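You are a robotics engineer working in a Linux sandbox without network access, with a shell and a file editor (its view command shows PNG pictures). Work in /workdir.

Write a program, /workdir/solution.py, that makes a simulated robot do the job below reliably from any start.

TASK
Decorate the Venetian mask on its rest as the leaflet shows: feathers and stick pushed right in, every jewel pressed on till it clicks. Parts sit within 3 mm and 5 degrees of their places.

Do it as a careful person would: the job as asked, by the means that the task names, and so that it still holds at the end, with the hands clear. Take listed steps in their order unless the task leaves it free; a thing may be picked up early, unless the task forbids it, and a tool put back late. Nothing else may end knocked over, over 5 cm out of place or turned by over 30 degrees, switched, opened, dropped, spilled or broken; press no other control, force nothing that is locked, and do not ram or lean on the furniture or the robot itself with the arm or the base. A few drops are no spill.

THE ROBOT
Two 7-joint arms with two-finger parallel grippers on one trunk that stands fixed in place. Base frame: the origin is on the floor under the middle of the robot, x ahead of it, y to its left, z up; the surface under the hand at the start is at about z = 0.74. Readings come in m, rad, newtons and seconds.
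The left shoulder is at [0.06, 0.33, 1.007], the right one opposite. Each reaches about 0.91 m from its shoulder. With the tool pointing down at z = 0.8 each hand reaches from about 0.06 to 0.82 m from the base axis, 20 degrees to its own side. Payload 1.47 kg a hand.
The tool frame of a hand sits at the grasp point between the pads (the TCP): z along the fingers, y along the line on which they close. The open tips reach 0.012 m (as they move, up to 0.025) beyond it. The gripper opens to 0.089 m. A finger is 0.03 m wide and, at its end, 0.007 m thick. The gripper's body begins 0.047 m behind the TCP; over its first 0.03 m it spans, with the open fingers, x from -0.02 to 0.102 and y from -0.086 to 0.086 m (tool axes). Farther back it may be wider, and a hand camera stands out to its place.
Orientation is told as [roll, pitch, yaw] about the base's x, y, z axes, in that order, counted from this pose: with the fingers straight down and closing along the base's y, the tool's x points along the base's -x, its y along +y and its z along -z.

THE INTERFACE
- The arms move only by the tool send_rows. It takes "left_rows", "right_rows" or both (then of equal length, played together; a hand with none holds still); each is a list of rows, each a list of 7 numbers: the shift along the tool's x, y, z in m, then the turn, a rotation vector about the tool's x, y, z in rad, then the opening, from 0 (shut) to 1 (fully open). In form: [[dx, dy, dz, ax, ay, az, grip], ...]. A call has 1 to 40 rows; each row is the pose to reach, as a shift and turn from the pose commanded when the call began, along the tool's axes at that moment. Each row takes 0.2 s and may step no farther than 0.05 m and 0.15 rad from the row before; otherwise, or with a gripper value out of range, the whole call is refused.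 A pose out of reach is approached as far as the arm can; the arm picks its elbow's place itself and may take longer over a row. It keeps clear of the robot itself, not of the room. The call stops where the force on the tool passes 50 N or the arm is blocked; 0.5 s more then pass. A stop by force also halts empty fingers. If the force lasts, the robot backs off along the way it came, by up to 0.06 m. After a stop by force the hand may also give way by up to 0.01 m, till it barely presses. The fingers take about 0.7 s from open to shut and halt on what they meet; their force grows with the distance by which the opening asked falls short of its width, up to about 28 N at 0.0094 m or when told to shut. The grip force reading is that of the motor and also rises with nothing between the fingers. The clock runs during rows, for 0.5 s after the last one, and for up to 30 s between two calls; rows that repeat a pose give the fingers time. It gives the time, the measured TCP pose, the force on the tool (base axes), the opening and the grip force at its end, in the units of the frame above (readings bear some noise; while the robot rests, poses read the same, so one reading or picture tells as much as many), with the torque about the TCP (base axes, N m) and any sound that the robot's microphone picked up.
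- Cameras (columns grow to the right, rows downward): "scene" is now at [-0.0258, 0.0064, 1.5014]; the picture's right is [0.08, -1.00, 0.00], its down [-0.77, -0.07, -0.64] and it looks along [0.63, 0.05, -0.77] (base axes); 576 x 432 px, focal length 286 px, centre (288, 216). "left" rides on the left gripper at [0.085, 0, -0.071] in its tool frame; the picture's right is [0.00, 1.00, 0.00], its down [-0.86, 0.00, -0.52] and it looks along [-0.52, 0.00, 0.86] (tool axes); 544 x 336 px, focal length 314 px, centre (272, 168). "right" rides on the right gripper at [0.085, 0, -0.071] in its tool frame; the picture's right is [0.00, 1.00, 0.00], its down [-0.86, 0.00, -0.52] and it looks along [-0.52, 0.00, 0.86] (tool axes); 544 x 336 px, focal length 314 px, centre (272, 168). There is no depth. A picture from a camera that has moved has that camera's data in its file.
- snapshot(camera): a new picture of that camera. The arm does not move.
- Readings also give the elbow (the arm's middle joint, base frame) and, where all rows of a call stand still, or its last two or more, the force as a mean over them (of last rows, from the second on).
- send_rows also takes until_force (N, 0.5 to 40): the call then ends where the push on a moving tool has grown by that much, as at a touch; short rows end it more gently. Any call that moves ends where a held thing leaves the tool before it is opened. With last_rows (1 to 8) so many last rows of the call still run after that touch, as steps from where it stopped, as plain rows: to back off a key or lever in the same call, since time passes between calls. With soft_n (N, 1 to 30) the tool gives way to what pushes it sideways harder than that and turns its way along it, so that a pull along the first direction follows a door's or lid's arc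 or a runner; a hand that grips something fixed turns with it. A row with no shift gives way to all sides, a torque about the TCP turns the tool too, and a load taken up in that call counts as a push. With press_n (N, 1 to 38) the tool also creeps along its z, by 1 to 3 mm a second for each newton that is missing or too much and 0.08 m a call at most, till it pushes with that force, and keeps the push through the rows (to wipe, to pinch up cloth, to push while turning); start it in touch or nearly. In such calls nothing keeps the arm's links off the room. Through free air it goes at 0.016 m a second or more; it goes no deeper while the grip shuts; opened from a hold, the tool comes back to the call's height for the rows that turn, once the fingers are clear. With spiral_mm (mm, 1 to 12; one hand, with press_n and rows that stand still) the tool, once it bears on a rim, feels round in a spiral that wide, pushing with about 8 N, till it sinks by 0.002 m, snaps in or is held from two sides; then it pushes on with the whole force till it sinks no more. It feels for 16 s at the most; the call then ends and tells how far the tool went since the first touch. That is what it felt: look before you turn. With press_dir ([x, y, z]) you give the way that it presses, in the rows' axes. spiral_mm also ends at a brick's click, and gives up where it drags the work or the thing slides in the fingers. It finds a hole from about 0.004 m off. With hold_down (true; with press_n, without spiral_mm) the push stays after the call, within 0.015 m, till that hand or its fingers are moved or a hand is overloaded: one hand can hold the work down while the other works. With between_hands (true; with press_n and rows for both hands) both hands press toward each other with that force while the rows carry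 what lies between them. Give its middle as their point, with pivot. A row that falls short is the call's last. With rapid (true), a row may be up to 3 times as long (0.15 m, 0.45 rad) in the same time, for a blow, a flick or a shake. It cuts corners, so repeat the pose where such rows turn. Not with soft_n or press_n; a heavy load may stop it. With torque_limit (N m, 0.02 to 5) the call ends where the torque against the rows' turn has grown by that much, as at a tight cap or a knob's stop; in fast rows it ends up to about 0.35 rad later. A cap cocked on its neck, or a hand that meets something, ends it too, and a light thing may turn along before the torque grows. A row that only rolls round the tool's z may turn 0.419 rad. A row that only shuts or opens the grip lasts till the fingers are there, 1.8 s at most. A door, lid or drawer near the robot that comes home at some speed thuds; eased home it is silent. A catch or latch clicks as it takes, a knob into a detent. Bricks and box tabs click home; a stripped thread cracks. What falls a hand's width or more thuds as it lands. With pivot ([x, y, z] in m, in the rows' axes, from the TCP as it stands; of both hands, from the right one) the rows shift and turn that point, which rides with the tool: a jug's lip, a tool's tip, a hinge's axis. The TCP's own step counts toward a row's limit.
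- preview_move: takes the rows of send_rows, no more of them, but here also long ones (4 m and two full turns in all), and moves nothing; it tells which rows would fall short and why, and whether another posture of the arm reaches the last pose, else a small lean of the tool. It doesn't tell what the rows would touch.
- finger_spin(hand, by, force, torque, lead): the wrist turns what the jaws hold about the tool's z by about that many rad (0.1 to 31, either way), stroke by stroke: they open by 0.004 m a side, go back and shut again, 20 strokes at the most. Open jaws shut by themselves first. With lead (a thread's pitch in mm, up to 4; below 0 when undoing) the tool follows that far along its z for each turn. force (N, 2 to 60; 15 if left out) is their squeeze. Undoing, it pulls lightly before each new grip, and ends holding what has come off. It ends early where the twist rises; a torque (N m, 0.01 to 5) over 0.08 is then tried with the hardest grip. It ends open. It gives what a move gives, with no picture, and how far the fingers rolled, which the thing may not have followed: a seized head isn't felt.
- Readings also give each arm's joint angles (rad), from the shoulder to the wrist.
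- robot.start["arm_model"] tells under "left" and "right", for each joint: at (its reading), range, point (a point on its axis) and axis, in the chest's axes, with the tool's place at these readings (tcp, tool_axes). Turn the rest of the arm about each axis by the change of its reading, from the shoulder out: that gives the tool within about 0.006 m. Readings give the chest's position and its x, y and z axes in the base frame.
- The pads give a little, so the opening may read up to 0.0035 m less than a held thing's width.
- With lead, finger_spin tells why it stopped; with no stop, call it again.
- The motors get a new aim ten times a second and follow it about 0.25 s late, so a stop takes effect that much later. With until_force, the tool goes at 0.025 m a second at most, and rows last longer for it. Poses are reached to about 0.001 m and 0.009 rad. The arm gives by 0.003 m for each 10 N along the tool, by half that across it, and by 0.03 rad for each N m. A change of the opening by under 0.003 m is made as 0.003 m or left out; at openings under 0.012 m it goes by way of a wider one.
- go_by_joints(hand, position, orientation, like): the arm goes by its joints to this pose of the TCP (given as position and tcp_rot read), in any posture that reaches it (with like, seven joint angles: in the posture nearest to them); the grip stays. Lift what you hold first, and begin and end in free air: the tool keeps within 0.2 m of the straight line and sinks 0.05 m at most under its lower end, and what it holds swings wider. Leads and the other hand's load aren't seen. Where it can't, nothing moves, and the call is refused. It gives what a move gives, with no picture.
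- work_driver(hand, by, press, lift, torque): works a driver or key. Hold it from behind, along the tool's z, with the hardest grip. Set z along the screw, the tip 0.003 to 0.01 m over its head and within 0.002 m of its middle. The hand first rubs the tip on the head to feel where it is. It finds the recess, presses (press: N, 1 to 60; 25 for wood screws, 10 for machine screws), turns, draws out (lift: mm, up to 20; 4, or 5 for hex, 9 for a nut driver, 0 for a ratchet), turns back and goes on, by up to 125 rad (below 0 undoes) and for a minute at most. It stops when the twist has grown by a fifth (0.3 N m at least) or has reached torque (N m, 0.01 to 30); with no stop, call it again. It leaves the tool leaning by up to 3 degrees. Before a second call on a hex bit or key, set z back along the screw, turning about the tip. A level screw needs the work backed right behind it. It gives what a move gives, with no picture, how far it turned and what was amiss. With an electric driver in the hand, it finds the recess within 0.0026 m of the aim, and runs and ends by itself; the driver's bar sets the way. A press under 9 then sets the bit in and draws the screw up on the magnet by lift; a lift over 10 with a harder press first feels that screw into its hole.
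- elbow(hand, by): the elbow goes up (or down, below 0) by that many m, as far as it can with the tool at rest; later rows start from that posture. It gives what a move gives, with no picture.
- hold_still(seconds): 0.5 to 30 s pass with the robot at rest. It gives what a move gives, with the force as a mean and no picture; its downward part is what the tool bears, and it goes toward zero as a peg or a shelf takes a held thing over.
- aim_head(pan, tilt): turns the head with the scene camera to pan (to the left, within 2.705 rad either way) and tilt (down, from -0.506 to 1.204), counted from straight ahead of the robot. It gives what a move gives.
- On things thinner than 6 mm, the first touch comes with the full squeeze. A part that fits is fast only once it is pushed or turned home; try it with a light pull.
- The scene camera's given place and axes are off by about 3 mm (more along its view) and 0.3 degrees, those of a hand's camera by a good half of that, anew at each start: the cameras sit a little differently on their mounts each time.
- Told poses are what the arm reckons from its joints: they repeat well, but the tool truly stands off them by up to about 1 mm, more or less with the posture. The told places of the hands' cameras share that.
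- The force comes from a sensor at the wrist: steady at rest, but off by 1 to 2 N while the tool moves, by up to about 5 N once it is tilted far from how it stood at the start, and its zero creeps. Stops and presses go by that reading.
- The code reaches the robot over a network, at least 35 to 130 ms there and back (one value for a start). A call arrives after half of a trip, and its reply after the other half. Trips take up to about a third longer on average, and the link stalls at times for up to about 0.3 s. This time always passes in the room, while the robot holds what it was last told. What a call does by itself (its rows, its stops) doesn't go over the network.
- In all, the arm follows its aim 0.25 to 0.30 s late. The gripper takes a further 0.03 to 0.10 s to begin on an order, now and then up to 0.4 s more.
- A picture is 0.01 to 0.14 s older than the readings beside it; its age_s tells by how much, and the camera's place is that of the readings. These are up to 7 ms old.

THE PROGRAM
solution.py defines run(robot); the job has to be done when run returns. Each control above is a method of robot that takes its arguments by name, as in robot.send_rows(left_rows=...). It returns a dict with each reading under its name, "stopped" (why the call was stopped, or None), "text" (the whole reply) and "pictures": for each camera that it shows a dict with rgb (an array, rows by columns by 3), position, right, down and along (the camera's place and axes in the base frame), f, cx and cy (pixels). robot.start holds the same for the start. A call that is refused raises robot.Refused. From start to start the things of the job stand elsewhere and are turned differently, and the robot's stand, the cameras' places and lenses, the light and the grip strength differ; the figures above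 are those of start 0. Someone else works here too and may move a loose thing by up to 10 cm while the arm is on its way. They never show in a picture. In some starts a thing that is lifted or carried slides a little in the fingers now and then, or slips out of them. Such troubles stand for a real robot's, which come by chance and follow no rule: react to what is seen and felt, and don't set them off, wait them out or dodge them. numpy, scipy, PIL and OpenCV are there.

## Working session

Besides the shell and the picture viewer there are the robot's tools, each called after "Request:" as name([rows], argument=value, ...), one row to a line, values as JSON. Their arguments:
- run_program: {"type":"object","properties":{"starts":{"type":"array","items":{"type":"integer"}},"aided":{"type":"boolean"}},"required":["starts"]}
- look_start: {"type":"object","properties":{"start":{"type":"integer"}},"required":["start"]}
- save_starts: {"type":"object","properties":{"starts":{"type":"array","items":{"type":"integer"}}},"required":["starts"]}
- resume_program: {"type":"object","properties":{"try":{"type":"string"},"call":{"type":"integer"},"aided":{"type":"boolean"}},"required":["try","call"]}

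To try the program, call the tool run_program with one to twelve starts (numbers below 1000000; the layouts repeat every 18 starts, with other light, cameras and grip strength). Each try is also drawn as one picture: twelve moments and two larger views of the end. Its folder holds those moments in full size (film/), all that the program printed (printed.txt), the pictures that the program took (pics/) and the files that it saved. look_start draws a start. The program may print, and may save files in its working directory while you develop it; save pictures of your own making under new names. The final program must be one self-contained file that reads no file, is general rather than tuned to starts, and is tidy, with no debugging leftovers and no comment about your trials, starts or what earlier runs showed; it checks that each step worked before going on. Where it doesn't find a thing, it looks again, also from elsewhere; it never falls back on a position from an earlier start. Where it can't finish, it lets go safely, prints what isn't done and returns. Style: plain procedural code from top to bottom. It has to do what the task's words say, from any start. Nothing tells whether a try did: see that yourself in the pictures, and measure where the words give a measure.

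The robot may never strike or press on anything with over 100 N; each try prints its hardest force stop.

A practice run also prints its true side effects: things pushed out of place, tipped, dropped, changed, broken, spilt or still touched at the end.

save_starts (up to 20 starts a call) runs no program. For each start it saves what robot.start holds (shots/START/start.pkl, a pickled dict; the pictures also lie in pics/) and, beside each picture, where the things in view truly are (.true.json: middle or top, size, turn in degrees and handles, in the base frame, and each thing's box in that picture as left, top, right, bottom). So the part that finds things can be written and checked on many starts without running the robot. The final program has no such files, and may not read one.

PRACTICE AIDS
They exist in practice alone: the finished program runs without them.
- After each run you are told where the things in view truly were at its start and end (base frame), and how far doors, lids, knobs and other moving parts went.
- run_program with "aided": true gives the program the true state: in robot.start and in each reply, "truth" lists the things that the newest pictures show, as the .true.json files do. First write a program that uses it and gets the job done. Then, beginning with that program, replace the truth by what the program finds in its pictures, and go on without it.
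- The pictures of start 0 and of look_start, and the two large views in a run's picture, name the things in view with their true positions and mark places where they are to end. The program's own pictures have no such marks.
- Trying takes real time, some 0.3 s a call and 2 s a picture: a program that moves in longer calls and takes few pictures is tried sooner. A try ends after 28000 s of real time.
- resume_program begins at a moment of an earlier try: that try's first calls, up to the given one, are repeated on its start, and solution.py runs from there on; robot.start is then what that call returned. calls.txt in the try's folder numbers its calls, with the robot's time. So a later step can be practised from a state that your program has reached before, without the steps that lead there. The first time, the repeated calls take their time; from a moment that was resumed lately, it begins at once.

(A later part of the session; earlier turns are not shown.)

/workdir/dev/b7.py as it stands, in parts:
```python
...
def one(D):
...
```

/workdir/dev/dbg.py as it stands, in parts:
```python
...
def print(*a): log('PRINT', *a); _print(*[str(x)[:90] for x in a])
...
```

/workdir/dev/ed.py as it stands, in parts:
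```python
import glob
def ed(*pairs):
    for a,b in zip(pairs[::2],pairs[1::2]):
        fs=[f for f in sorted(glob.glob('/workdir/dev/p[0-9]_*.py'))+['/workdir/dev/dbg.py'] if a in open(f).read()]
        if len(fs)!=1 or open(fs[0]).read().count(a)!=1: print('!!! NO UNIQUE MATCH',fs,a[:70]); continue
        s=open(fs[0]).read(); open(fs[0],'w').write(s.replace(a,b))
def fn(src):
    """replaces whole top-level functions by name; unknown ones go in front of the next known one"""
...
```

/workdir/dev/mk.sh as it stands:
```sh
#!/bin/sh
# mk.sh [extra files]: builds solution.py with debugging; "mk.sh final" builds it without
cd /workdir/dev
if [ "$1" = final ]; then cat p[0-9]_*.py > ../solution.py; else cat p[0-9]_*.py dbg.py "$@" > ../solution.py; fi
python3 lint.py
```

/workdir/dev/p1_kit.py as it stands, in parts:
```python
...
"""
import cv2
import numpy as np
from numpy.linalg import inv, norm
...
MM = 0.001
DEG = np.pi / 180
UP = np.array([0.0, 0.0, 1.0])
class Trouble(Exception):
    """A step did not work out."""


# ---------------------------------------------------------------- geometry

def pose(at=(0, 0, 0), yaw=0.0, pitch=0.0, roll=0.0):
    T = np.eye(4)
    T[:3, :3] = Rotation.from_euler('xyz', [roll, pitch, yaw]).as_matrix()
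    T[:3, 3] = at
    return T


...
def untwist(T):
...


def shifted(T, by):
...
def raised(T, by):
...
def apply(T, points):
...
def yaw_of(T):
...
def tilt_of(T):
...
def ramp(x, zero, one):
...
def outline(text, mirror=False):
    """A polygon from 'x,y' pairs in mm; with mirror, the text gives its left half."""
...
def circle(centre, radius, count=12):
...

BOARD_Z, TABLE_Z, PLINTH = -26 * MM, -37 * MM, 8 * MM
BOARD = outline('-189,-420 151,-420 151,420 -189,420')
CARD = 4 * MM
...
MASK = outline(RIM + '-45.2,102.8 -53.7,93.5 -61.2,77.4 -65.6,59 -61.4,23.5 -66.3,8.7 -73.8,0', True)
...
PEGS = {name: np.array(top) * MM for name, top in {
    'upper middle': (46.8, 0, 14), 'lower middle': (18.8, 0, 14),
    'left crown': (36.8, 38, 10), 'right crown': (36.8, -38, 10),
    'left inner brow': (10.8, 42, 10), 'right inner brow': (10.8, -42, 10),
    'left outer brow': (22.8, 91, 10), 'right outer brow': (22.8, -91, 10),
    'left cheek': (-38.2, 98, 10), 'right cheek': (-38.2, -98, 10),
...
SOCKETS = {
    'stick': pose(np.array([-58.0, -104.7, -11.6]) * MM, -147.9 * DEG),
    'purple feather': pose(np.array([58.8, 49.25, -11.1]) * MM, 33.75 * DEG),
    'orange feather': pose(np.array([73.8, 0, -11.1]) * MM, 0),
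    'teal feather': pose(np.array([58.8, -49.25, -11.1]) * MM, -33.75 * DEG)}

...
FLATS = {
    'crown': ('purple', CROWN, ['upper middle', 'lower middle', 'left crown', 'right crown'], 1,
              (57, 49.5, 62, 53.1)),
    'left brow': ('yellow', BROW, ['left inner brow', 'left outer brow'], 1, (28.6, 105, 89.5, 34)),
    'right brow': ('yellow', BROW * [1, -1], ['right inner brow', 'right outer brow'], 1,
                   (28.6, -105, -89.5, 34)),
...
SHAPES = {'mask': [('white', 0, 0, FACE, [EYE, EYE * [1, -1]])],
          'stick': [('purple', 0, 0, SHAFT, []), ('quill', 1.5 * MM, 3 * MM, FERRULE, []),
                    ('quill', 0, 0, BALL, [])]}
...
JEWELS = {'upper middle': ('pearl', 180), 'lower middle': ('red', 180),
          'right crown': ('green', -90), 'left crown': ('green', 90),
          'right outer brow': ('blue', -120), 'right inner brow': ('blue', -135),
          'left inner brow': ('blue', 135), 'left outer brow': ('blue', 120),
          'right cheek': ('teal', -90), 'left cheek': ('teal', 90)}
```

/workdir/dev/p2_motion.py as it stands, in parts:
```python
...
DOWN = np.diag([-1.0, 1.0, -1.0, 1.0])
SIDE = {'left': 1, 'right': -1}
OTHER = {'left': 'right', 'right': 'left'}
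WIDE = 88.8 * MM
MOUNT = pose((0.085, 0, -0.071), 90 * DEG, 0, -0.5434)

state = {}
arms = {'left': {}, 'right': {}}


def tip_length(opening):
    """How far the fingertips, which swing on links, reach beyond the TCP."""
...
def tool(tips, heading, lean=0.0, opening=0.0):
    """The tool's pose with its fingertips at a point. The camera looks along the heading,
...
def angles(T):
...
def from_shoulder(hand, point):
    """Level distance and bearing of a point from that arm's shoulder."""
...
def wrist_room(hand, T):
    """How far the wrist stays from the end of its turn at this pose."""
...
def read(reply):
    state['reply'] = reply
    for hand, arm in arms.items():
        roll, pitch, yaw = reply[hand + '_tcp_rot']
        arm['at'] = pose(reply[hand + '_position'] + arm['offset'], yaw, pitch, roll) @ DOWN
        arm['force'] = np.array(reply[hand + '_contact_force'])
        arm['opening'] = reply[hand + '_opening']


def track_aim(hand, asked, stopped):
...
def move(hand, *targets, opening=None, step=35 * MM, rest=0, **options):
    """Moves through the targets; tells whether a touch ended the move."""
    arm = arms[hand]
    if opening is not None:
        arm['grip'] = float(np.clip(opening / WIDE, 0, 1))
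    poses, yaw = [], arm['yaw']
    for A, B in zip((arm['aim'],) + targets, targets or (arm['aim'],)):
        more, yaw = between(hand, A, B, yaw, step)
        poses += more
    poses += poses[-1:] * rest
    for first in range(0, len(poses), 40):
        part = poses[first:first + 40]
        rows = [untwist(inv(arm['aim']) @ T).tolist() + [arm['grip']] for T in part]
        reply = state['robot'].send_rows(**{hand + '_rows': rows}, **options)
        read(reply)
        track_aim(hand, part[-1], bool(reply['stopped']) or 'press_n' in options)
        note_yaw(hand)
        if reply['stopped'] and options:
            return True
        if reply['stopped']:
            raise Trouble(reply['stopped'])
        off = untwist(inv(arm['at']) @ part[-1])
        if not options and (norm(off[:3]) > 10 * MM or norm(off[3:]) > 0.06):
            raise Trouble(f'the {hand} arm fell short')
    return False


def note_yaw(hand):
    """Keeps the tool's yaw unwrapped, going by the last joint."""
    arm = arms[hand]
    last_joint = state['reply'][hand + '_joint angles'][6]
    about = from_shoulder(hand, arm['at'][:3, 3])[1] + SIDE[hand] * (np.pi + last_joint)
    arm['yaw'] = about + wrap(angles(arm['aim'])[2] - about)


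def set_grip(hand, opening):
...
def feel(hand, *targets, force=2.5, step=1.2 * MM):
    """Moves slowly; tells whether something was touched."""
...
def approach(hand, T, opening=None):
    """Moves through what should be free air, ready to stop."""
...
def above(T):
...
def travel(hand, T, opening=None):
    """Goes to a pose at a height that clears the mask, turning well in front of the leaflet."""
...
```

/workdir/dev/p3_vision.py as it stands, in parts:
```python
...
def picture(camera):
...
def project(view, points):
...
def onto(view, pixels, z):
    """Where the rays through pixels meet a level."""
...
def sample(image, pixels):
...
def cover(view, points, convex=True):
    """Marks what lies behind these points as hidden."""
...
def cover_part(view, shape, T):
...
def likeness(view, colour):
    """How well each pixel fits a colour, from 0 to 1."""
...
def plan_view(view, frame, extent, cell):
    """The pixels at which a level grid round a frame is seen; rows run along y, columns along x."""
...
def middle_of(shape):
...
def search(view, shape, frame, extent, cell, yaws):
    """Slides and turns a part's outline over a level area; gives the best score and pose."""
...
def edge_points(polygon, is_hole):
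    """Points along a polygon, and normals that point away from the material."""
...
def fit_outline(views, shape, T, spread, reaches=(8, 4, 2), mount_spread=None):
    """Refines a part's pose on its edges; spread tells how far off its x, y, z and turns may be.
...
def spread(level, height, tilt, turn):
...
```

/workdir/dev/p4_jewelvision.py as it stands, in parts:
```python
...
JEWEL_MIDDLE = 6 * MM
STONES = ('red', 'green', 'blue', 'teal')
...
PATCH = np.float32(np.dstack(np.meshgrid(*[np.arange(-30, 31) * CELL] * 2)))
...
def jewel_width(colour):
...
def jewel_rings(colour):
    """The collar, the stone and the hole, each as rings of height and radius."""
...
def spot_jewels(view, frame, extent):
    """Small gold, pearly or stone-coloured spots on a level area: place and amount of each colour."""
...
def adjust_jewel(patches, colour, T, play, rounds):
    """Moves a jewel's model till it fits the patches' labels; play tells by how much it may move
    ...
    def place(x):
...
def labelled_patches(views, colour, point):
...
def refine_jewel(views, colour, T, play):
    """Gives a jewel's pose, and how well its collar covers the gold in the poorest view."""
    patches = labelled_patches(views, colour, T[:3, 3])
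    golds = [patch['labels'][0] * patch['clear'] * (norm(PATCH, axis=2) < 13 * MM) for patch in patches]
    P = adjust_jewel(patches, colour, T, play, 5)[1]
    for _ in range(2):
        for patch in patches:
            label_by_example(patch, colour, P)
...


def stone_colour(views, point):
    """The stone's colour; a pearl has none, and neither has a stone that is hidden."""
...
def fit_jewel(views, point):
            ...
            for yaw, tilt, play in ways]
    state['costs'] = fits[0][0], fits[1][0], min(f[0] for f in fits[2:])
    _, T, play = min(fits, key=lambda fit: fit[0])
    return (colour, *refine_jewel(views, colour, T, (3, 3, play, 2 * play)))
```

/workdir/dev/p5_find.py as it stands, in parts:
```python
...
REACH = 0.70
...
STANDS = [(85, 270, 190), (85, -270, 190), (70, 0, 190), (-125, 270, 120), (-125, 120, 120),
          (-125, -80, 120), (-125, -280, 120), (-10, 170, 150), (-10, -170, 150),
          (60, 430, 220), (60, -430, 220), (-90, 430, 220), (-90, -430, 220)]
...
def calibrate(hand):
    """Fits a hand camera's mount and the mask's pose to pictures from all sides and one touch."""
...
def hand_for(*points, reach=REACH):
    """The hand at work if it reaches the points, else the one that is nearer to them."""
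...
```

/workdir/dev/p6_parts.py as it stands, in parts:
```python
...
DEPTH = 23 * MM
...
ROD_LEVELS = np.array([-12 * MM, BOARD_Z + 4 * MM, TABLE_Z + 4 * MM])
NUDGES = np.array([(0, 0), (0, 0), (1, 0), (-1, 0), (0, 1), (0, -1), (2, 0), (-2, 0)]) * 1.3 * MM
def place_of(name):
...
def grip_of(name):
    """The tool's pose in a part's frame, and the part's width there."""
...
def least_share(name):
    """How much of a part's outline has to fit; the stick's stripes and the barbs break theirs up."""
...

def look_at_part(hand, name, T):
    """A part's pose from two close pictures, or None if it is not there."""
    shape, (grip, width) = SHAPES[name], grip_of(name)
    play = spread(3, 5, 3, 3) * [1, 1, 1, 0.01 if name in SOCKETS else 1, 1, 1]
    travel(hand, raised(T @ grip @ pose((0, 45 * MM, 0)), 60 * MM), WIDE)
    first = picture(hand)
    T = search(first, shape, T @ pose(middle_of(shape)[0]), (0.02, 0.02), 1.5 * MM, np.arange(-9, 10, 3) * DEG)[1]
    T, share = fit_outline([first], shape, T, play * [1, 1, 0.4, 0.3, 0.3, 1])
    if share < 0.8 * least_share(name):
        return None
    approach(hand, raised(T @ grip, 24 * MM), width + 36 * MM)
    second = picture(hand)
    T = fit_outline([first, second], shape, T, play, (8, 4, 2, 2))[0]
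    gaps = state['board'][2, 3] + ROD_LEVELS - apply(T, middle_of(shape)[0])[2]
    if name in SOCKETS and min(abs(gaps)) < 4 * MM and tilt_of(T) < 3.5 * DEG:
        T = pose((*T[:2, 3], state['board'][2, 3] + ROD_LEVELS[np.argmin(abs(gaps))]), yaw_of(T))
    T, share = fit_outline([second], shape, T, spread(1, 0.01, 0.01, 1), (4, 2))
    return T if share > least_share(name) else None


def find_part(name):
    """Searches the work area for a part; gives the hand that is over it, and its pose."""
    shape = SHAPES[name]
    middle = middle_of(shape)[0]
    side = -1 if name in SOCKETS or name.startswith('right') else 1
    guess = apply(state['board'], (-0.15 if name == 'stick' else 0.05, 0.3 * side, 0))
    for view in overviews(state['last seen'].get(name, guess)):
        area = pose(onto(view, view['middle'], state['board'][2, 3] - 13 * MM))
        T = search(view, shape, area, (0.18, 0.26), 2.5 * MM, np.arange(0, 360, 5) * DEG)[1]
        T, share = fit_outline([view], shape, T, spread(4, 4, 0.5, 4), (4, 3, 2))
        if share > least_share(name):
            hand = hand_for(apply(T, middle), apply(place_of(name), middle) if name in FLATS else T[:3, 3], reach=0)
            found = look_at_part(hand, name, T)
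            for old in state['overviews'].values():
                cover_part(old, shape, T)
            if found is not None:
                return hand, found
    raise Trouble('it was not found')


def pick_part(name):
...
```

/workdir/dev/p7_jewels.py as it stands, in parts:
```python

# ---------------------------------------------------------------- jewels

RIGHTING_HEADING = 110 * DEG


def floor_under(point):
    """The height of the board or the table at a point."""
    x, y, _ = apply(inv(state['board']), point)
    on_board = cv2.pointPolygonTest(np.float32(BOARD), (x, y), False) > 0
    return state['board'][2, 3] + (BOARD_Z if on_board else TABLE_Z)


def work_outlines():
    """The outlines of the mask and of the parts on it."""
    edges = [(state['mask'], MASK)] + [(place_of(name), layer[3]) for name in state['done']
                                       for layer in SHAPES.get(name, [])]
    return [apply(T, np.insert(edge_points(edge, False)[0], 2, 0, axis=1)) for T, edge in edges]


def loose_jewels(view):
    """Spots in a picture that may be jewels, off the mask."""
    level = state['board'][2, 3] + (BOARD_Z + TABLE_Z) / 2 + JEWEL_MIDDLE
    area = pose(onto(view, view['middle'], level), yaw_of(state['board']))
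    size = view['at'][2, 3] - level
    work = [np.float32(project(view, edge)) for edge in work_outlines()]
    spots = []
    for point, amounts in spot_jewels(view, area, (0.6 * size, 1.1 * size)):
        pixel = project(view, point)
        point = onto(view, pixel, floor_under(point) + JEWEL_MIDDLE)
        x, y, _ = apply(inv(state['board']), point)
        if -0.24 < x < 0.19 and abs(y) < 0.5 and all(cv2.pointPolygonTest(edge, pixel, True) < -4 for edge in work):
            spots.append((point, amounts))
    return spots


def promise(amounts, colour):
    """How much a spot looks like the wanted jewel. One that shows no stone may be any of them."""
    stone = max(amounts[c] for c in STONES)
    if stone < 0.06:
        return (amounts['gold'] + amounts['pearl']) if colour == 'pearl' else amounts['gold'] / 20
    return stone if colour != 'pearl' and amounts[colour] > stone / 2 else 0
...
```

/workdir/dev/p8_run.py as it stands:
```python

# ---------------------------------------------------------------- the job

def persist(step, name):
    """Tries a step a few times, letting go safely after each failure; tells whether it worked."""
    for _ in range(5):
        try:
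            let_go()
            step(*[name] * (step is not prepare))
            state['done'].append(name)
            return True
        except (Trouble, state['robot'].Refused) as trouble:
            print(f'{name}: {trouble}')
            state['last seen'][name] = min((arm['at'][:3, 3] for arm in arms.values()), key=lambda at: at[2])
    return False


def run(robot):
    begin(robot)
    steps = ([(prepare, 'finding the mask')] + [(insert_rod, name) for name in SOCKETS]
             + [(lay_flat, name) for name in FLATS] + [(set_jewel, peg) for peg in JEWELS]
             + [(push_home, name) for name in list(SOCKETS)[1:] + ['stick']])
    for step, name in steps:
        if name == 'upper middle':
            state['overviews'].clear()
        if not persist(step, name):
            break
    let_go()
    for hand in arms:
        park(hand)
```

View /workdir/pics/m1.png

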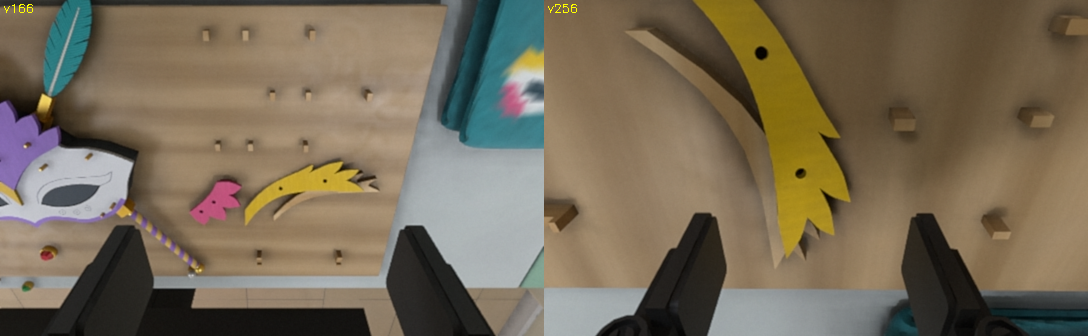

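```bash
cd /workdir/dev; mkdir -p bak5 && cp p?_*.py dbg.py bak5/; cat > /tmp/e1.py <<'EOF'
import sys; sys.path.insert(0,'/workdir/dev')
from ed import *
ed('''import cv2
import numpy as np''','''from contextlib import suppress

import cv2
import numpy as np''',
'''    """A step did not work out."""
''','''    """A step did not work out."""


class OutOfReach(Trouble):
    """An arm fell short of a pose."""


class NotFound(Trouble):
    """A thing is nowhere in the work area."""
''',
'BOARD_Z, TABLE_Z, PLINTH = -26 * MM, -37 * MM, 8 * MM','BOARD_Z, TABLE_Z = -26 * MM, -37 * MM',
'''    'stick': pose(np.array([-58.0, -104.7, -11.6]) * MM, -147.9 * DEG),
''','',
'''-11.1]) * MM, -33.75 * DEG)}''','''-11.1]) * MM, -33.75 * DEG),
    'stick': pose(np.array([-58.0, -104.7, -11.6]) * MM, -147.9 * DEG)}''',
'(57, 49.5, 62, 53.1)','(57, 49.5, 62, 53.8)',
'''
state = {}
''','''EASY_POSTURE = [0.0, 0.3, 0.5, 1.9, -0.2, 1.1, 0.0]

state = {}
''',
'''    state['reply'] = reply
''','''    state['reply'] = reply
    if any(sound in str(reply.get('heard')) for sound in ('snap', 'click')):
        state['clicked'] = True
''',
'''        arm['opening'] = reply[hand + '_opening']
''','''        arm['opening'] = reply[hand + '_opening']
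        arm['joints'] = np.array(reply[hand + '_joint angles'])
''',
'''        if reply['stopped'] and options:
            return True
''','''        if arm['taken'] is not None and ('left the tool' in str(reply['stopped']) or not holds(hand)):
            arm['taken'] = None
            raise Trouble('it slipped out of the fingers')
        if reply['stopped'] and options:
            return True
''',
'''            raise Trouble(f'the {hand} arm fell short')
    return False
''','''            arm['strained'] = True
            raise OutOfReach(f'the {hand} arm fell short')
    return False


def holds(hand):
    return arms[hand]['opening'] > arms[hand]['grip'] * WIDE + 1.5 * MM
''',
'''    last_joint = state['reply'][hand + '_joint angles'][6]
    about = from_shoulder(hand, arm['at'][:3, 3])[1] + SIDE[hand] * (np.pi + last_joint)
''','''    about = from_shoulder(hand, arm['at'][:3, 3])[1] + SIDE[hand] * (np.pi + arm['joints'][6])
''',
"    state['costs'] = fits[0][0], fits[1][0], min(f[0] for f in fits[2:])\n",'',
'''    golds = [patch['labels'][0] * patch['clear'] * (norm(PATCH, axis=2) < 13 * MM) for patch in patches]
''','''    window = norm(PATCH, axis=2) < jewel_width(colour) / 2 + 4.5 * MM
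    golds = [patch['labels'][0] * patch['clear'] * window for patch in patches]
''')
fn('''
def is_wound(hand):
    """Whether an arm's joints have drifted so far that it is inexact or cannot go on."""
    return arms[hand]['strained'] or max(abs(arms[hand]['joints'][[0, 2, 4]])) > 2.1


def park(hand):
    """Takes a hand out of the way, and unwinds its arm there."""
    arm = arms[hand]
    T = tool((0.30, 0.60 * SIDE[hand], 0.98), 110 * DEG * SIDE[hand])
    if norm(arm['at'][:3, 3] - T[:3, 3]) < 0.02:
        return
    with suppress(OutOfReach):
        move(hand, raised(arm['aim'], max(0.0, 0.90 - arm['aim'][2, 3])), T)
    if is_wound(hand):
        read(state['robot'].go_by_joints(hand=hand, position=(T[:3, 3] - arm['offset']).tolist(),
                                         orientation=angles(T).tolist(), like=EASY_POSTURE))
        arm.update(aim=arm['at'], strained=False)
        note_yaw(hand)


def begin(robot):
    state.clear()
    state.update({'robot': robot, 'safe z': 0.86, 'mask': pose((0.5, 0, 0.74 - TABLE_Z)),
                  'mask known': False, 'calibrated': False, 'work': list(SHAPES['mask']),
                  'done': [], 'overviews': {}, 'on peg': None, 'clicked': False,
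                  'gains': {camera: np.ones(3) for camera in ('scene', 'left', 'right')}})
    for arm in arms.values():
        arm.update(offset=np.zeros(3), grip=1.0, mount=MOUNT, taken=None, strained=False)
    read(robot.start)
    for hand, arm in arms.items():
        arm['aim'] = arm['at']
        note_yaw(hand)


def fit_jewel(views, colour, point):
    """Tries the ways in which a jewel can lie; gives its pose and how well it fits."""
    patches = labelled_patches(views, colour, point)
    ways = [(0, 0, 0), (0, 180, 0)] + [(yaw, 115, 15) for yaw in range(0, 360, 45)]
    fits = [(*adjust_jewel(patches, colour, pose(point, yaw * DEG, tilt * DEG), (5, 5, play, 2 * play), 9), play)
            for yaw, tilt, play in ways]
    _, T, play = min(fits, key=lambda fit: fit[0])
    return refine_jewel(views, colour, T, (3, 3, play, 2 * play))


def find_mask():
    for hand in arms:
        park(hand)
    for pan, tilt in ((0, 0.98), (0.4, 0.9), (-0.4, 0.9), (0, 0.7)):
        read(state['robot'].aim_head(pan=pan, tilt=tilt))
        view = picture('scene')
        score, M = search(view, state['work'], pose((0.5, 0, state['mask'][2, 3])), (0.25, 0.35), 4 * MM,
                          np.arange(-90, 91, 6) * DEG)
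        if score > (0.6 if len(state['work']) == 1 else 0.4):
            M = fit_outline([view], state['work'], M, spread(10, 0.01, 0.01, 5), (3, 2))[0]
            state['mask'] = state['board'] = M
            return
    raise NotFound('the mask is not in sight')


def prepare():
    """Finds the mask. The first time, it also makes both hands agree on where it is."""
    find_mask()
    if state['calibrated']:
        hand = hand_for(state['mask'][:3, 3], reach=0)
        travel(hand, state['mask'] @ tool((0, 0, 90 * MM), np.pi), WIDE)
        state['board'] = follow_mask(picture(hand), ((6, (16, 8, 4, 2)),))
    else:
        by_left, by_right = calibrate('left'), calibrate('right')
        state['mask'] = state['board'] = pose(by_right[:3, 3], (yaw_of(by_left) + yaw_of(by_right)) / 2)
        gap, left = (by_right - by_left)[:3, 3], arms['left']
        left.update(offset=left['offset'] + gap, at=shifted(left['at'], gap), aim=shifted(left['aim'], gap))
    state.update({'calibrated': True, 'mask known': True})


def follow_mask(view, tries=((1, (4, 2, 2)), (6, (16, 8, 4, 2)))):
    """Brings the mask's pose up to date: it has some play on its rest, and the board is loose."""
    for play, reaches in tries:
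        M, share = fit_outline([view], state['work'], state['mask'], spread(play, 0.01, 0.01, play / 3), reaches)
        if share > 0.6:
            state['mask'] = M
            return M
    state['mask known'] = False
    raise Trouble('the mask is not where it was')


def overview(stand, hand=None):
    T = state['board'] @ tool(np.array(stand) * MM, np.pi, 0, WIDE)
    hand = hand or hand_for(T[:3, 3], reach=0.62)
    travel(hand, T, WIDE)
    return picture(hand)


def overviews(guess):
    """Pictures of the work area: first those at hand, then new ones. These begin where the last
    attempt ended, or else near a guess in the board's frame."""
    yield from reversed(list(state['overviews'].values()))
    near = apply(inv(state['board']), state['ended at']) / MM if state['attempt'] else guess
    for stand in sorted(STANDS, key=lambda s: np.hypot(2 * (s[0] - 40 - near[0]), s[1] - near[1])):
        state['overviews'].pop(stand, None)
        state['overviews'][stand] = overview(stand)
        yield state['overviews'][stand]


def bare_board(view):
    """A grid over the board, the pixels at which it is seen, and where these show smooth wood."""
    grid, pixels = plan_view(view, state['board'] @ pose((*BOARD.mean(0), BOARD_Z)), np.ptp(BOARD, axis=0) / 2, 2 * MM)
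    hue, saturation, value = cv2.split(cv2.cvtColor(sample(cv2.blur(view['rgb'], (3, 3)), pixels), cv2.COLOR_RGB2HSV))
    usual = cv2.medianBlur(np.uint8(np.clip(value, 0, 255)), 11)
    bare = (abs(hue - 32) < 12) & (abs(saturation - 0.39) < 0.24) & (abs(value - usual) < 0.09 * usual + 2)
    return grid, pixels, bare & (sample(view['clear'], pixels) > 0.99)


def room_at(bare, points):
    """How far points lie from all that is not bare board."""
    room = cv2.distanceTransform(np.pad(np.uint8(bare), 1), cv2.DIST_L2, 5) * 2 * MM
    return sample(room, (apply(inv(state['board']), points)[..., :2] - BOARD[0]) / (2 * MM) + 1)


def forget(point, radius):
    """Blanks a place in the pictures at hand, since what they show there is out of date."""
    for view in state['overviews'].values():
        cover(view, np.insert(circle(point[:2], radius), 2, point[2], axis=1))


def take(hand, G, width, room, squeeze, lift=MM):
    """Lowers the open fingers round a thing and shuts them on it; gives the tool's pose."""
    arm = arms[hand]
    opening = width + 2 * room
    approach(hand, raised(G, 16 * MM), opening)
    if feel(hand, G, step=1.6 * MM):
        if arm['at'][2, 3] > G[2, 3] + 3.5 * MM:
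            raise Trouble('the fingers came down on something')
        move(hand, raised(arm['aim'], lift + tip_length(width) - tip_length(opening)))
    set_grip(hand, width - squeeze)
    if abs(arm['opening'] - width) > 3 * MM:
        set_grip(hand, opening)
        raise Trouble('the grip missed')
    arm['taken'] = arm['at']
    return arm['at']


def release(hand, room, *way_out):
    """Opens the fingers by so much a side and lifts them clear."""
    arms[hand]['taken'] = None
    set_grip(hand, arms[hand]['opening'] + 2 * room)
    move(hand, *way_out or [above(arms[hand]['aim'])], step=8 * MM, rest=1)


def let_go():
    """Puts what a hand holds back where it was taken, lifts the hands clear and unwinds the arms."""
    for hand, arm in arms.items():
        with suppress(OutOfReach):
            if arm['taken'] is not None:
                T = arm['taken']
                if norm(arm['at'][:2, 3] - T[:2, 3]) > 3 * MM:
                    travel(hand, above(T))
                feel(hand, T, step=2 * MM)
                release(hand, 3 * MM)
            elif arm['at'][2, 3] < state['safe z'] - 2 * MM:
                release(hand, 3 * MM)
        if is_wound(hand) and arm['taken'] is None:
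            park(hand)
''')
ed('''def fit_jewel(views, colour, point):''','''def is_tipped(J):
    return tilt_of(J) > 20 * DEG


def make_out_jewel(views, point):
    """The colour and pose of the jewel at a point; the colour is None if there is none."""
    colour = stone_colour(views, point)
    J, share = fit_jewel(views, colour, point)
    if colour == 'pearl' and is_tipped(J):  # With its stone hidden, it may also be the large one.
        large, its_share = fit_jewel(views, 'red', point)
        if its_share > share and is_tipped(large):
            colour, J, share = 'red', large, its_share
    return (colour if share > (0.7 if is_tipped(J) else 0.45) else None), J


def fit_jewel(views, colour, point):''')
EOF
python3 /tmp/e1.py; cat b7.py
```

```text
from off import *
import re
from multiprocessing import Pool
def one(D):
    load(D); seen={}; out=[]; rng=np.random.default_rng(1)
    for l in open(D+'/log.txt'):
        m=re.match(r'\[(\d+)\]   jewel \w+ 2 [\d.]+ \(([^)]*)\)',l)
        if not m: continue
        n=int(m[1]); p=np.array(m[2].split(),float)*MM; key=tuple((p[:2]/.012).round())
        seen[key]=seen.get(key,0)+1
        if seen[key]>1: continue
        ks=[k for k in META if k<=n][-2:]; vs=[V(k) for k in ks]; p=apply(state['board'],p)
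        L=[t for k in META if n-6<k<n+4 for t in META[k]['truth'] if ('jewel' in t['name'] or 'stud' in t['name']) and norm(t['centre']-p)<.012]
        q=p+np.r_[rng.normal(0,1.5*MM,2),0]; q[2]=floor_under(q)+JEWEL_MIDDLE
        c,J,sh=fit_jewel(vs,q); t=L[0] if L else None
        e=(J[:3,3]-t['centre'])*1e3 if t else None
        plain=t and c in t['name'] and t['tilt']<3 and tilt_of(J)<.1 and sh>.8 and state['costs'][0]<.6*min(state['costs'][1:])
        out.append((plain,f"{D[-2:]} {n} {c} {sh:.2f} tilt {tilt_of(J)/DEG:.0f} {np.round(state['costs'])} z {(J-state['board'])[2,3]*1e3:.0f} "+(f"{t['name'][:5]} {t['tilt']} {e.round(1)}" if t else 'NONE')))
    return out
if __name__=='__main__':
    with Pool(4) as P: R=sum(P.map(one,sorted(glob.glob(f'/workdir/runs/{sys.argv[1]}_*'))),[])
    print(sum(bool(r[0]) for r in R),'plain'); print('\n'.join(r[1] for r in R if not r[0]))
```

```bash
cd /workdir/dev; cat > /tmp/e2.py <<'EOF'
import sys; sys.path.insert(0,'/workdir/dev')
from ed import *
ed('''            elif arm['at'][2, 3] < state['safe z'] - 2 * MM:
                release(hand, 3 * MM)
''','''            elif arm['at'][2, 3] < state['safe z'] - 2 * MM:
                move(hand, above(arm['aim']), step=8 * MM)
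''')
fn('''
def look_at_part(hand, name, T):
    """A part's pose from two close pictures, or None if it is not there. Most likely it lies
    level, but after a slip it may lean on something or lie on the mask."""
    shape, (grip, width) = SHAPES[name], grip_of(name)
    middle = middle_of(shape)[0]
    travel(hand, raised(T @ grip @ pose((0, 45 * MM, 0)), 60 * MM), WIDE)
    first, fits = picture(hand), []
    for lift, play in ((0, 1), (0, 6), (20 * MM, 6)):
        area = pose(onto(first, project(first, apply(T, middle)), T[2, 3] + lift), yaw_of(T))
        P = search(first, shape, area, (0.03, 0.03), 1.5 * MM, np.r_[-9:10:3, 171:190:3] * DEG)[1]
        loose = spread(3, 2 * play, play, 3) * [1, 1, 1, 0.01 if name in SOCKETS else 1, 1, 1]
        P, share = fit_outline([first], shape, P, loose, (8, 6, 4, 2))
        fits.append((share - 0.015 * play, loose, P))
    share, loose, T = max(fits, key=lambda fit: fit[0])
    if share < 0.75 * least_share(name):
        return None
    approach(hand, raised(T @ grip, 24 * MM), width + 36 * MM)
    second = picture(hand)
    T = fit_outline([first, second], shape, T, loose * [1, 1, 2.5, 3, 3, 1], (8, 4, 2, 2))[0]
    gaps = state['board'][2, 3] + ROD_LEVELS - apply(T, middle)[2]
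    if name in SOCKETS and min(abs(gaps)) < 4 * MM and tilt_of(T) < 3.5 * DEG:
        T = pose((*T[:2, 3], state['board'][2, 3] + ROD_LEVELS[np.argmin(abs(gaps))]), yaw_of(T))
    T, share = fit_outline([second], shape, T, spread(1, 0.01, 0.01, 1), (4, 2))
    return T if share > least_share(name) else None


def find_part(name):
    """Searches the work area for a part; gives the hand that is over it, and its pose."""
    shape = SHAPES[name]
    middle = middle_of(shape)[0]
    side = -1 if name in SOCKETS or name.startswith('right') else 1
    for view in overviews((-150 if name == 'stick' else 50, 300 * side)):
        area = pose(onto(view, view['middle'], state['board'][2, 3] - 13 * MM))
        score, T = search(view, shape, area, (0.18, 0.26), 2.5 * MM, np.arange(0, 360, 5) * DEG)
        T, share = fit_outline([view], shape, T, spread(4, 0.1 if name in SOCKETS else 4, 0.5, 4), (4, 3, 2))
        if score > 0.3 and share > least_share(name) * (0.5 if score > 0.65 else 1):
            hand = hand_for(apply(T, middle), apply(place_of(name), middle) if name in FLATS else T[:3, 3], reach=0)
            found = look_at_part(hand, name, T)
            for old in state['overviews'].values():
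                cover_part(old, shape, T)
            if found is not None:
                return hand, found
    raise NotFound('it was not found')


def drag_clear(hand, name, T):
    """Draws a part that cannot be gripped where it lies onto the bare board, under the shut fingertips."""
    shape, (grip, width) = SHAPES[name], grip_of(name)
    moments = cv2.moments(np.float32(shape[0][3] / MM))
    centre = apply(T, np.array([moments['m10'], moments['m01'], 0]) / moments['m00'] * MM)
    view = overview(apply(inv(state['board']), centre) / MM + (30, 0, 130), hand)
    grid, pixels, bare = bare_board(view)
    cover_part(view, shape, T)
    under = cv2.dilate(sample(likeness(view, shape[0][0]) * (1 - view['clear']), pixels), np.ones((5, 5))) > 0.5
    bare[under] = (apply(inv(T), grid)[..., 2] > -10 * MM)[under]
    fingers = [(x * MM, side * (width / 2 + 8 * MM), 0) for x in range(-15, 16) for side in (1, -1)]
    points = np.vstack([apply(T, np.insert(edge_points(layer[3], False)[0], 2, 0, axis=1)) for layer in shape]
                       + [apply(T @ grip, fingers)])
    ways = np.insert(circle((0, 0), 1, 24), 2, 0, axis=1)[:, None] * np.arange(16, 90, 4)[:, None] * MM
    crowding = ramp(room_at(bare, ways.reshape(-1, 1, 3) + points), 5 * MM, 0).mean(1).reshape(ways.shape[:2])
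    way = ways.reshape(-1, 3)[np.argmin(crowding + 0.04 * np.cumsum(crowding + 0.05, axis=1))]
    top = tool(centre, np.arctan2(T[0, 2], -T[1, 2]) % np.pi + np.pi * (T[1, 2] * T[0, 2] < 0))
    travel(hand, raised(top, 12 * MM), 0)
    if feel(hand, raised(top, -8 * MM), force=2):
        move(hand, shifted(arms[hand]['aim'], way), step=3 * MM, press_n=3)
    move(hand, above(arms[hand]['aim']), step=8 * MM)


def pick_part(hand, name, T):
    """Grips a part and lifts it a little; gives its pose in the tool's frame."""
    if state['missed grips'] >= (0 if tilt_of(T) > 30 * DEG else 1 if tilt_of(T) > 4 * DEG else 2):
        state['missed grips'] = 0
        drag_clear(hand, name, T)
        raise Trouble('it had to be drawn clear first')
    state['missed grips'] += 1
    grip, width = grip_of(name)
    at = take(hand, T @ grip, width, 5 * MM, 8 * MM if name in SOCKETS else 5.5 * MM)
    if feel(hand, raised(at, 10 * MM), force=5, step=4 * MM):
        release(hand, 3 * MM)
        raise Trouble('it is caught on something')
    state['missed grips'] = 0
    held = inv(at) @ T
    held[1, 3] = inv(grip)[1, 3]
    return held


def sight(hand, name, held):
    """Takes the held part's pose in the fingers, and the mask's, from one picture."""
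    view = picture(hand)
    play = np.array([MM, 0.3 * MM, MM, 0.01 * DEG, 2 * DEG, 0.2 * DEG]) if name in SOCKETS else spread(2, 0.3, 1, 3)
    T, share = fit_outline([view], SHAPES[name], view['tool'] @ held, play, (12, 6, 3, 2))
    if name in FLATS and share < 0.6:
        raise Trouble('it has shifted in the fingers')
    cover_part(view, SHAPES[name], T)
    follow_mask(view)
    return inv(view['tool']) @ T


def check_part(hand, name):
    """Looks at a part on the mask; gives its pose, and its shift and turn from where it belongs."""
    shape = SHAPES[name]
    if arms[hand]['grip'] < 1:
        set_grip(hand, WIDE)
    view = picture(hand)
    in_sight = dict(view, clear=view['clear'].copy())
    if name in SOCKETS:
        cover_part(in_sight, state['work'], state['mask'])
    play = spread(3, 0.1, 0.5, 2) if name in SOCKETS else spread(2, 2, 2, 2)
    T, share = fit_outline([in_sight], shape, place_of(name), play, (12, 8, 4, 2, 2))
    if share < least_share(name):
        raise Trouble('it is not in its place')
    cover_part(view, shape, T)
    follow_mask(view)
    middle = pose(middle_of(shape)[0])
    return T, untwist(inv(place_of(name) @ middle) @ T @ middle)


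def depth_in(name, T):
    return -(inv(state['mask'] @ SOCKETS[name]) @ T)[0, 3]


def push_in(hand, name, T):
    """Grips a feather or the stick that is in its socket, and pushes till it meets the socket's end."""
    if name == 'stick':
        grip, width = tool((75 * MM, 0, -5 * MM), 0, 0, 8.5 * MM), 8.5 * MM
    else:
        grip, width = tool((98 * MM, 0, -4 * MM), 0, -10 * DEG, 28.8 * MM), 28.8 * MM
    travel(hand, above(T @ grip), width + 12 * MM)
    at = take(hand, T @ grip, width, 6 * MM, 5 * MM)
    way = (DEPTH + 9 * MM - depth_in(name, T)) * (state['mask'] @ SOCKETS[name])[:3, 0]
    touched = feel(hand, shifted(at, -way), force=2.5, step=0.8 * MM)
    release(hand, 5 * MM)
    if not touched:
        raise Trouble('it was not felt to reach the end of its socket')


def insert_rod(name):
    """Pushes a feather or the stick right into its socket. A feather comes in with its far end
    raised, which would else brush the leaflet."""
    hand, T = find_part(name)
    if depth_in(name, T) > 2 * MM and norm((inv(place_of(name)) @ T)[1:3, 3]) < 6 * MM:
        return push_in(hand, name, T)
    held = pick_part(hand, name, T)
    rise = 0 if name == 'stick' else -7 * DEG

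    def way_in(depth, nudge=(0, 0)):
        tip = pose((-depth, nudge[1], nudge[0]), 0, rise * ramp(depth, 9 * MM, -3 * MM))
        return state['mask'] @ SOCKETS[name] @ tip @ inv(held)

    def reached():
        return depth_in(name, arms[hand]['at'] @ held)

    travel(hand, raised(way_in(-3 * MM), 15 * MM))
    for count, nudge in enumerate(NUDGES):
        seen = sight(hand, name, held)
        if count and norm((seen - held)[:3, 3]) > 2.2 * MM:
            held = seen
        approach(hand, way_in(-3 * MM, nudge))
        touched = feel(hand, way_in(9 * MM, nudge), way_in(DEPTH + 9 * MM, nudge), force=3)
        if touched and 6 * MM < reached() < DEPTH - 1.5 * MM:
            feel(hand, way_in(DEPTH + 12 * MM, nudge), force=6)
        if touched and reached() > DEPTH - 4 * MM:
            break
        move(hand, way_in(min(9 * MM, reached()), nudge), way_in(-4 * MM, nudge),
             raised(way_in(-3 * MM), 15 * MM), step=4 * MM, rest=1)
    else:
        raise Trouble('it does not go into its socket')
    release(hand, 5 * MM)
    if norm(check_part(hand, name)[1][:2]) > 4 * MM:
        raise Trouble('it is not right in')


def lay_flat(name):
    """Lowers a flat part over its pegs."""
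    hand, T = find_part(name)
    held = pick_part(hand, name, T)
    travel(hand, raised(state['mask'], 24 * MM) @ inv(held))
    for nudge in NUDGES:
        seen = sight(hand, name, held)
        hover, seat = (T @ pose((*nudge, 0)) @ inv(seen) for T in (raised(state['mask'], 21 * MM), place_of(name)))
        approach(hand, hover)
        feel(hand, seat, force=2)
        if arms[hand]['at'][2, 3] < seat[2, 3] + 4.5 * MM:
            break
        move(hand, raised(hover, 3 * MM), step=5 * MM, rest=1)
    else:
        raise Trouble('it does not go over its pegs')
    release(hand, 3 * MM)
    off = check_part(hand, name)[1]
    if norm(off[:3]) > 2.5 * MM or norm(off[3:]) > 3.5 * DEG:
        raise Trouble('it does not lie flat on the mask')
    colour, edge, _, layer, _ = FLATS[name]
    state['work'].append((colour, layer * CARD, CARD, edge, []))


def push_home(name):
    """Pushes a feather or the stick right in once more, since they creep out when the mask is worked on."""
    G = place_of(name) @ tool((75 * MM, 0, 0), 0, -10 * DEG)
    hand = hand_for(G[:3, 3], reach=0)
    travel(hand, above(G), WIDE)
    push_in(hand, name, check_part(hand, name)[0])
    if norm(check_part(hand, name)[1][:2]) > 2.5 * MM:
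        raise Trouble('it is not right in')
''')
open('/workdir/dev/p7_jewels.py','w').write('''

# ---------------------------------------------------------------- jewels

RIGHTING_HEADING = 95 * DEG
RIGHTING_LEAN = -25 * DEG


def surfaces():
    """The board, the mask and the flat parts on it, each as the frame of its top and its outline."""
    return ([(raised(state['board'], BOARD_Z), BOARD), (state['mask'], MASK)]
            + [(place_of(name), FLATS[name][1]) for name in FLATS if name in state['done']])


def floor_under(point):
    """The height of what a jewel with its middle at this point lies on."""
    return max([T[2, 3] for T, edge in surfaces() if T[2, 3] < max(point[2], state['board'][2, 3] - CARD)
                and cv2.pointPolygonTest(np.float32(edge), apply(inv(T), point)[:2], False) > 0],
               default=state['board'][2, 3] + TABLE_Z)


def outlines():
    """The edges of those surfaces and of the feathers and the stick, as points."""
    edges = surfaces() + [(place_of(name), layer[3]) for name in SOCKETS for layer in SHAPES[name]]
    return [apply(T, np.insert(edge_points(edge, False)[0], 2, 0, axis=1)) for T, edge in edges]


def set_jewels():
    return [apply(state['mask'], PEGS[peg]) for peg in JEWELS if peg in state['done']]


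def loose_jewels(view, on_mask=False):
    """Spots in a picture that may be loose jewels, either beside the mask or on it."""
    level = state['board'][2, 3] + JEWEL_MIDDLE + (CARD if on_mask else (BOARD_Z + TABLE_Z) / 2)
    area = pose(onto(view, view['middle'], level), yaw_of(state['board']))
    size = view['at'][2, 3] - level
    work = [np.float32(project(view, edge)) for edge in outlines()[1:]]
    spots = []
    for point, amounts in spot_jewels(view, area, (0.6 * size, 1.1 * size)):
        pixel = project(view, point)
        point = onto(view, pixel, floor_under(point) + JEWEL_MIDDLE)
        x, y, z = apply(inv(state['board']), point)
        if on_mask:
            loose = z > 0 and all(norm(point - other) > 11 * MM for other in set_jewels())
        else:
            loose = all(cv2.pointPolygonTest(edge, pixel, True) < -2 for edge in work)
        if loose and -0.24 < x < 0.19 and abs(y) < 0.5:
            spots.append((point, amounts))
    return spots


def promise(amounts, colour):
    """How much a spot looks like the wanted jewel. One that shows no stone may be any of them."""
    stone = max(amounts[c] for c in STONES)
    if stone < 0.06:
        return (amounts['gold'] + amounts['pearl']) if colour == 'pearl' else amounts['gold'] / 20
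    return stone if colour != 'pearl' and amounts[colour] > stone / 2 else 0


def look_at_jewel(hand, point):
    """Pictures a jewel from two sides; gives its colour, its pose and the pictures."""
    views = []
    for side in sorted((1, -1), key=lambda s: s * (point[1] - arms[hand]['at'][1, 3])):
        travel(hand, above(tool(point + np.array([-45, 80 * side, 50]) * MM, np.pi)), WIDE)
        views.append(picture(hand))
        near = [spot for spot, _ in spot_jewels(views[-1], pose(point), (15 * MM, 15 * MM))
                if norm(spot - point) < 25 * MM]
        if near and len(views) == 1:
            point = min(near, key=lambda spot: norm(spot - point))
    colour, J = make_out_jewel(views, point)
    return (colour if all(norm(J[:3, 3] - other) > 9 * MM for other in set_jewels()) else None), J, views


def obstacles(views, J):
    """Points that the fingers have to keep clear of: edges, pegs and other jewels."""
    others = set_jewels() + [spot for view in views for spot, _ in loose_jewels(view)]
    tops = ([(other + UP * 6 * MM, 8 * MM) for other in others]
            + [(apply(state['mask'], top), 2.5 * MM) for top in PEGS.values()])
    return np.vstack(outlines() + [np.insert(circle(top[:2], radius), 2, top[2], axis=1) for top, radius in tops
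                                   if norm((top - J[:3, 3])[:2]) > radius + 3 * MM])


def jewel_grip(J, colour, heading, ahead, lean):
    """The tool's pose that has a jewel's collar so far ahead of the middle of the pads, and the
    lowest corner of the fingers just over the floor."""
    collar = apply(J, (0, 0, -2.5 * MM))
    height = collar[2] - floor_under(J[:3, 3]) - MM
    depth = (height + ahead * np.sin(lean) - 15 * MM * abs(np.sin(lean))) / np.cos(lean)
    return pose(collar, heading, lean) @ tool((-ahead, 0, -depth), 0, 0, jewel_width(colour))


def take_jewel(hand, colour, J, views, choices, lean=0.0):
    """Grips a jewel in the best of the (heading, ahead, cost) choices for which the fingers have
    room, but not as in a grip that has just failed; gives its pose in the tool's frame."""
    width, points = jewel_width(colour), obstacles(views, J)
    points = points[points[:, 2] > floor_under(J[:3, 3]) + 2 * MM]

    def worth(choice):
        G = jewel_grip(J, colour, *choice[:2], lean)
        x, y, _ = abs(apply(inv(G), points)).T
        room = np.maximum(x - 15 * MM, y - width / 2 - 11 * MM).min()
        failures = sum(np.cos(choice[0] - other) > 0.9 for other in state['missed headings'])
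        return min(room, 3 * MM) - choice[2] - MM * (wrist_room(hand, G) < 20 * DEG) - 4 * MM * failures

    heading, ahead, _ = max(choices, key=worth)
    travel(hand, raised(jewel_grip(J, colour, heading, ahead, lean), 24 * MM), width + 24 * MM)
    tipped = is_tipped(J)
    J, share = refine_jewel(views + [picture(hand)], colour, J, (2, 2, 10 * tipped, 10 * tipped))
    state['missed headings'].append(heading)
    if share < 0.3:
        raise Trouble('the jewel has been moved')
    G = raised(jewel_grip(J, colour, heading, ahead, lean), -2.5 * MM)
    held = inv(take(hand, G, width, 3.5 * MM, width, (1 if tipped else 2) * MM)) @ J
    state['missed headings'].pop()
    held[1, 3] = 0
    return held


def free_spot(hand):
    """A place on the board in front of the mask with room to lean the hand."""
    bare = bare_board(overview((-110, 90, 130), hand))[2]
    places = np.array([[(x * MM, y * MM, BOARD_Z) for x in range(-155, -119, 5) for y in range(-20, 260, 5)]])
    room = room_at(bare, apply(state['board'], places + (0, 8 * MM, 0)))
    best = np.argmax(np.minimum(room, 32 * MM) - 0.02 * norm(places - (-0.145, 0.05, 0), axis=2))
    return state['board'] @ pose(places[0, best], RIGHTING_HEADING)


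def base_heading(J):
    """The heading from a tipped jewel's stone to its base. Any will do where its axis is upright."""
    if np.sin(tilt_of(J)) < 0.3:
        return yaw_of(state['board']) + RIGHTING_HEADING
    return np.arctan2(-J[1, 2], -J[0, 2])


def shift_jewel(hand, colour, J, views):
    """Sets a jewel down on a free spot, turned for righting; gives its new place."""
    spot, heading = free_spot(hand), base_heading(J)
    choices = [(heading + turn, ahead * MM, 3 * MM * abs(np.sin(turn)) + abs(ahead) * 0.1 * MM)
               for turn in np.arange(0, 360, 15) * DEG for ahead in (-10, -7, 0, 7, 10)]
    held = take_jewel(hand, colour, J, views, choices)
    J = arms[hand]['at'] @ held
    down = spot @ inv(pose((*J[:2, 3], floor_under(J[:3, 3])), base_heading(J))) @ arms[hand]['at']
    travel(hand, raised(down, 6 * MM))
    feel(hand, raised(down, -4 * MM))
    release(hand, 4 * MM)
    return spot[:3, 3] + UP * JEWEL_MIDDLE


def turn_jewel(hand, colour, J, views):
    """Rolls a tipped jewel a quarter turn by leaning the hand, so that it settles on its base."""
    heading = base_heading(J)
    held = take_jewel(hand, colour, J, views, [(heading, -6 * MM, 0)], RIGHTING_LEAN)
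    at = arms[hand]['aim']
    collar = apply(at @ held, (0, 0, -2.5 * MM))
    way = [raised(pose(collar, heading, turn * DEG) @ inv(pose(collar, heading)) @ at, 19 * MM)
           for turn in range(0, 91, 6)]
    move(hand, *way, step=12 * MM, rest=2)
    feel(hand, raised(way[-1], -12 * MM), step=MM)
    release(hand, 4 * MM, raised(way[-1], 10 * MM), above(way[4]))


def stand_up(hand, colour, J, views):
    """Stands a tipped jewel on its base with the left hand; gives its colour, pose and pictures."""
    for _ in range(4):
        colour, J, views = look_at_jewel('left', shift_jewel(hand, colour, J, views))
        hand = 'left'
        if colour and is_tipped(J) and np.cos(base_heading(J) - yaw_of(state['board']) - RIGHTING_HEADING) > 0.9:
            turn_jewel(hand, colour, J, views)
            colour, J, views = look_at_jewel(hand, J[:3, 3])
        if not colour:
            raise Trouble('a jewel is not where it was set down')
        if not is_tipped(J):
            return colour, J, views
    raise Trouble('a jewel does not stay upright')


def find_jewel(peg):
    """Searches the work area for a peg's jewel, standing up tipped ones that may be it; gives the
    hand over it, its pose and the pictures."""
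    colour, tried = JEWELS[peg][0], []
    for view in overviews((-160, 180)):
        spots = loose_jewels(view) + (loose_jewels(view, True) if state['attempt'] else [])
        for point, amounts in sorted(spots, key=lambda spot: -promise(spot[1], colour)):
            if promise(amounts, colour) < 0.01 or any(norm(point - other) < 12 * MM for other in tried):
                continue
            hand = hand_for(point, apply(state['mask'], PEGS[peg]))
            if from_shoulder(hand, point)[0] > REACH - 0.05:
                hand = hand_for(point, reach=0)
            seen, J, views = look_at_jewel(hand, point)
            if seen in (colour, None) or is_tipped(J):
                forget(point, 11 * MM)
            if seen and is_tipped(J):
                hand, (seen, J, views) = 'left', stand_up(hand, seen, J, views)
            if seen == colour:
                return hand, J, views
            tried.append(point)
    raise NotFound('its jewel was not found')


def pick_jewel(peg):
    """Grips a peg's jewel with a hand that reaches the peg; gives that hand, and the jewel's place
    in the tool's frame."""
    colour = JEWELS[peg][0]
    hand, J, views = find_jewel(peg)
    if hand != hand_for(apply(state['mask'], PEGS[peg])):
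        point = J[:3, 3]
        if from_shoulder(OTHER[hand], point)[0] > REACH - 0.05:
            point = shift_jewel(hand, colour, J, views)
        hand = OTHER[hand]
        seen, J, views = look_at_jewel(hand, point)
        if seen != colour or is_tipped(J):
            raise Trouble('the jewel is not where it was seen')
    choices = [(np.pi + turn, ahead * MM, abs(turn) * 0.3 * MM + (abs(ahead) - 7) * 0.4 * MM)
               for turn in np.arange(-180, 180, 15) * DEG for ahead in (-7, -10)]
    return hand, take_jewel(hand, colour, J, views, choices)[:3, 3]


def press(hand, force):
    """Presses straight down. The arm gives outward under such a load, so the command leans toward
    the shoulder."""
    start = arms[hand]['aim']
    way = -UP - 0.42 * pose(yaw=from_shoulder(hand, start[:3, 3])[1])[:3, 0]
    if not feel(hand, shifted(start, way * force * 1.1 * MM), force=force, step=1.5 * MM):
        move(hand, arms[hand]['at'], step=5 * MM)


def bring_jewel(peg):
    """Puts a jewel on its peg, and presses as hard as the grip bears."""
    hand, held = pick_jewel(peg)

    def on_peg(height, nudge=(0, 0)):
        jewel = state['mask'] @ pose(PEGS[peg], JEWELS[peg][1] * DEG) @ pose((*nudge, JEWEL_MIDDLE + height))
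        return jewel @ DOWN @ pose(-held)

    travel(hand, on_peg(16 * MM))
    state['clicked'] = False
    for nudge in NUDGES:
        follow_mask(picture(hand))
        approach(hand, on_peg(3 * MM, nudge))
        feel(hand, on_peg(-8 * MM, nudge), force=3, step=MM)
        if arms[hand]['at'][2, 3] < on_peg(-1.5 * MM)[2, 3]:
            break
        move(hand, on_peg(16 * MM), step=6 * MM, rest=1)
    else:
        raise Trouble('the jewel does not find its peg')
    state['on peg'], arms[hand]['taken'] = peg, None
    press(hand, 28)
    release(hand, 2.5 * MM)


def set_jewel(peg):
    """Presses a jewel onto its peg till it clicks, if need be with the shut fingertips."""
    colour, heading = JEWELS[peg]
    if state['on peg'] != peg:
        bring_jewel(peg)
    top = state['mask'] @ tool(PEGS[peg] + UP * jewel_rings(colour)[1][-1, 0], heading * DEG)
    hand = hand_for(top[:3, 3])
    for _ in range(3):
        if state['clicked']:
            return
        travel(hand, raised(top, 10 * MM), 0)
        if not feel(hand, raised(top, -5 * MM)) or not -2 * MM < (arms[hand]['at'] - top)[2, 3] < 5 * MM:
            state['on peg'] = None
            raise Trouble('the jewel is not on its peg')
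        press(hand, 39)
        height = (arms[hand]['at'] - top)[2, 3]
        move(hand, above(arms[hand]['aim']), step=8 * MM)
    if not state['clicked'] and height > MM:
        raise Trouble('the jewel did not click')
''')
open('/workdir/dev/p8_run.py','w').write('''

# ---------------------------------------------------------------- the job

STAGES = [('put in the', insert_rod, SOCKETS), ('lay on the', lay_flat, FLATS),
          ('set the jewel at the', set_jewel, JEWELS), ('push home the', push_home, SOCKETS)]


def persist(step, name):
    """Tries a step several times, letting go safely and looking anew after each failure; tells
    whether it worked."""
    state.update({'missed grips': 0, 'missed headings': []})
    searches = 0
    for attempt in range(12):
        state['attempt'] = attempt
        try:
            let_go()
            if not state['mask known']:
                prepare()
            step(name)
            state['done'].append(name)
            return True
        except (Trouble, state['robot'].Refused) as trouble:
            print(f'{name}: {trouble}')
            state['ended at'] = min((arm['at'][:3, 3] for arm in arms.values()), key=lambda at: at[2])
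            state['overviews'].clear()
            searches += isinstance(trouble, NotFound)
            if searches == 3:
                break
    return False


def run(robot):
    begin(robot)
    undone = []
    for words, step, names in STAGES:
        can_go_on = not undone
        undone += [f'{words} {name}' for name in names if not (can_go_on and persist(step, name))]
    with suppress(Trouble, robot.Refused):
        let_go()
        for hand in arms:
            park(hand)
    print('Not done: ' + '; '.join(undone) if undone else 'The mask is decorated.')
''')
EOF
python3 /tmp/e2.py; ./mk.sh final
```

```text
1480 lines
```

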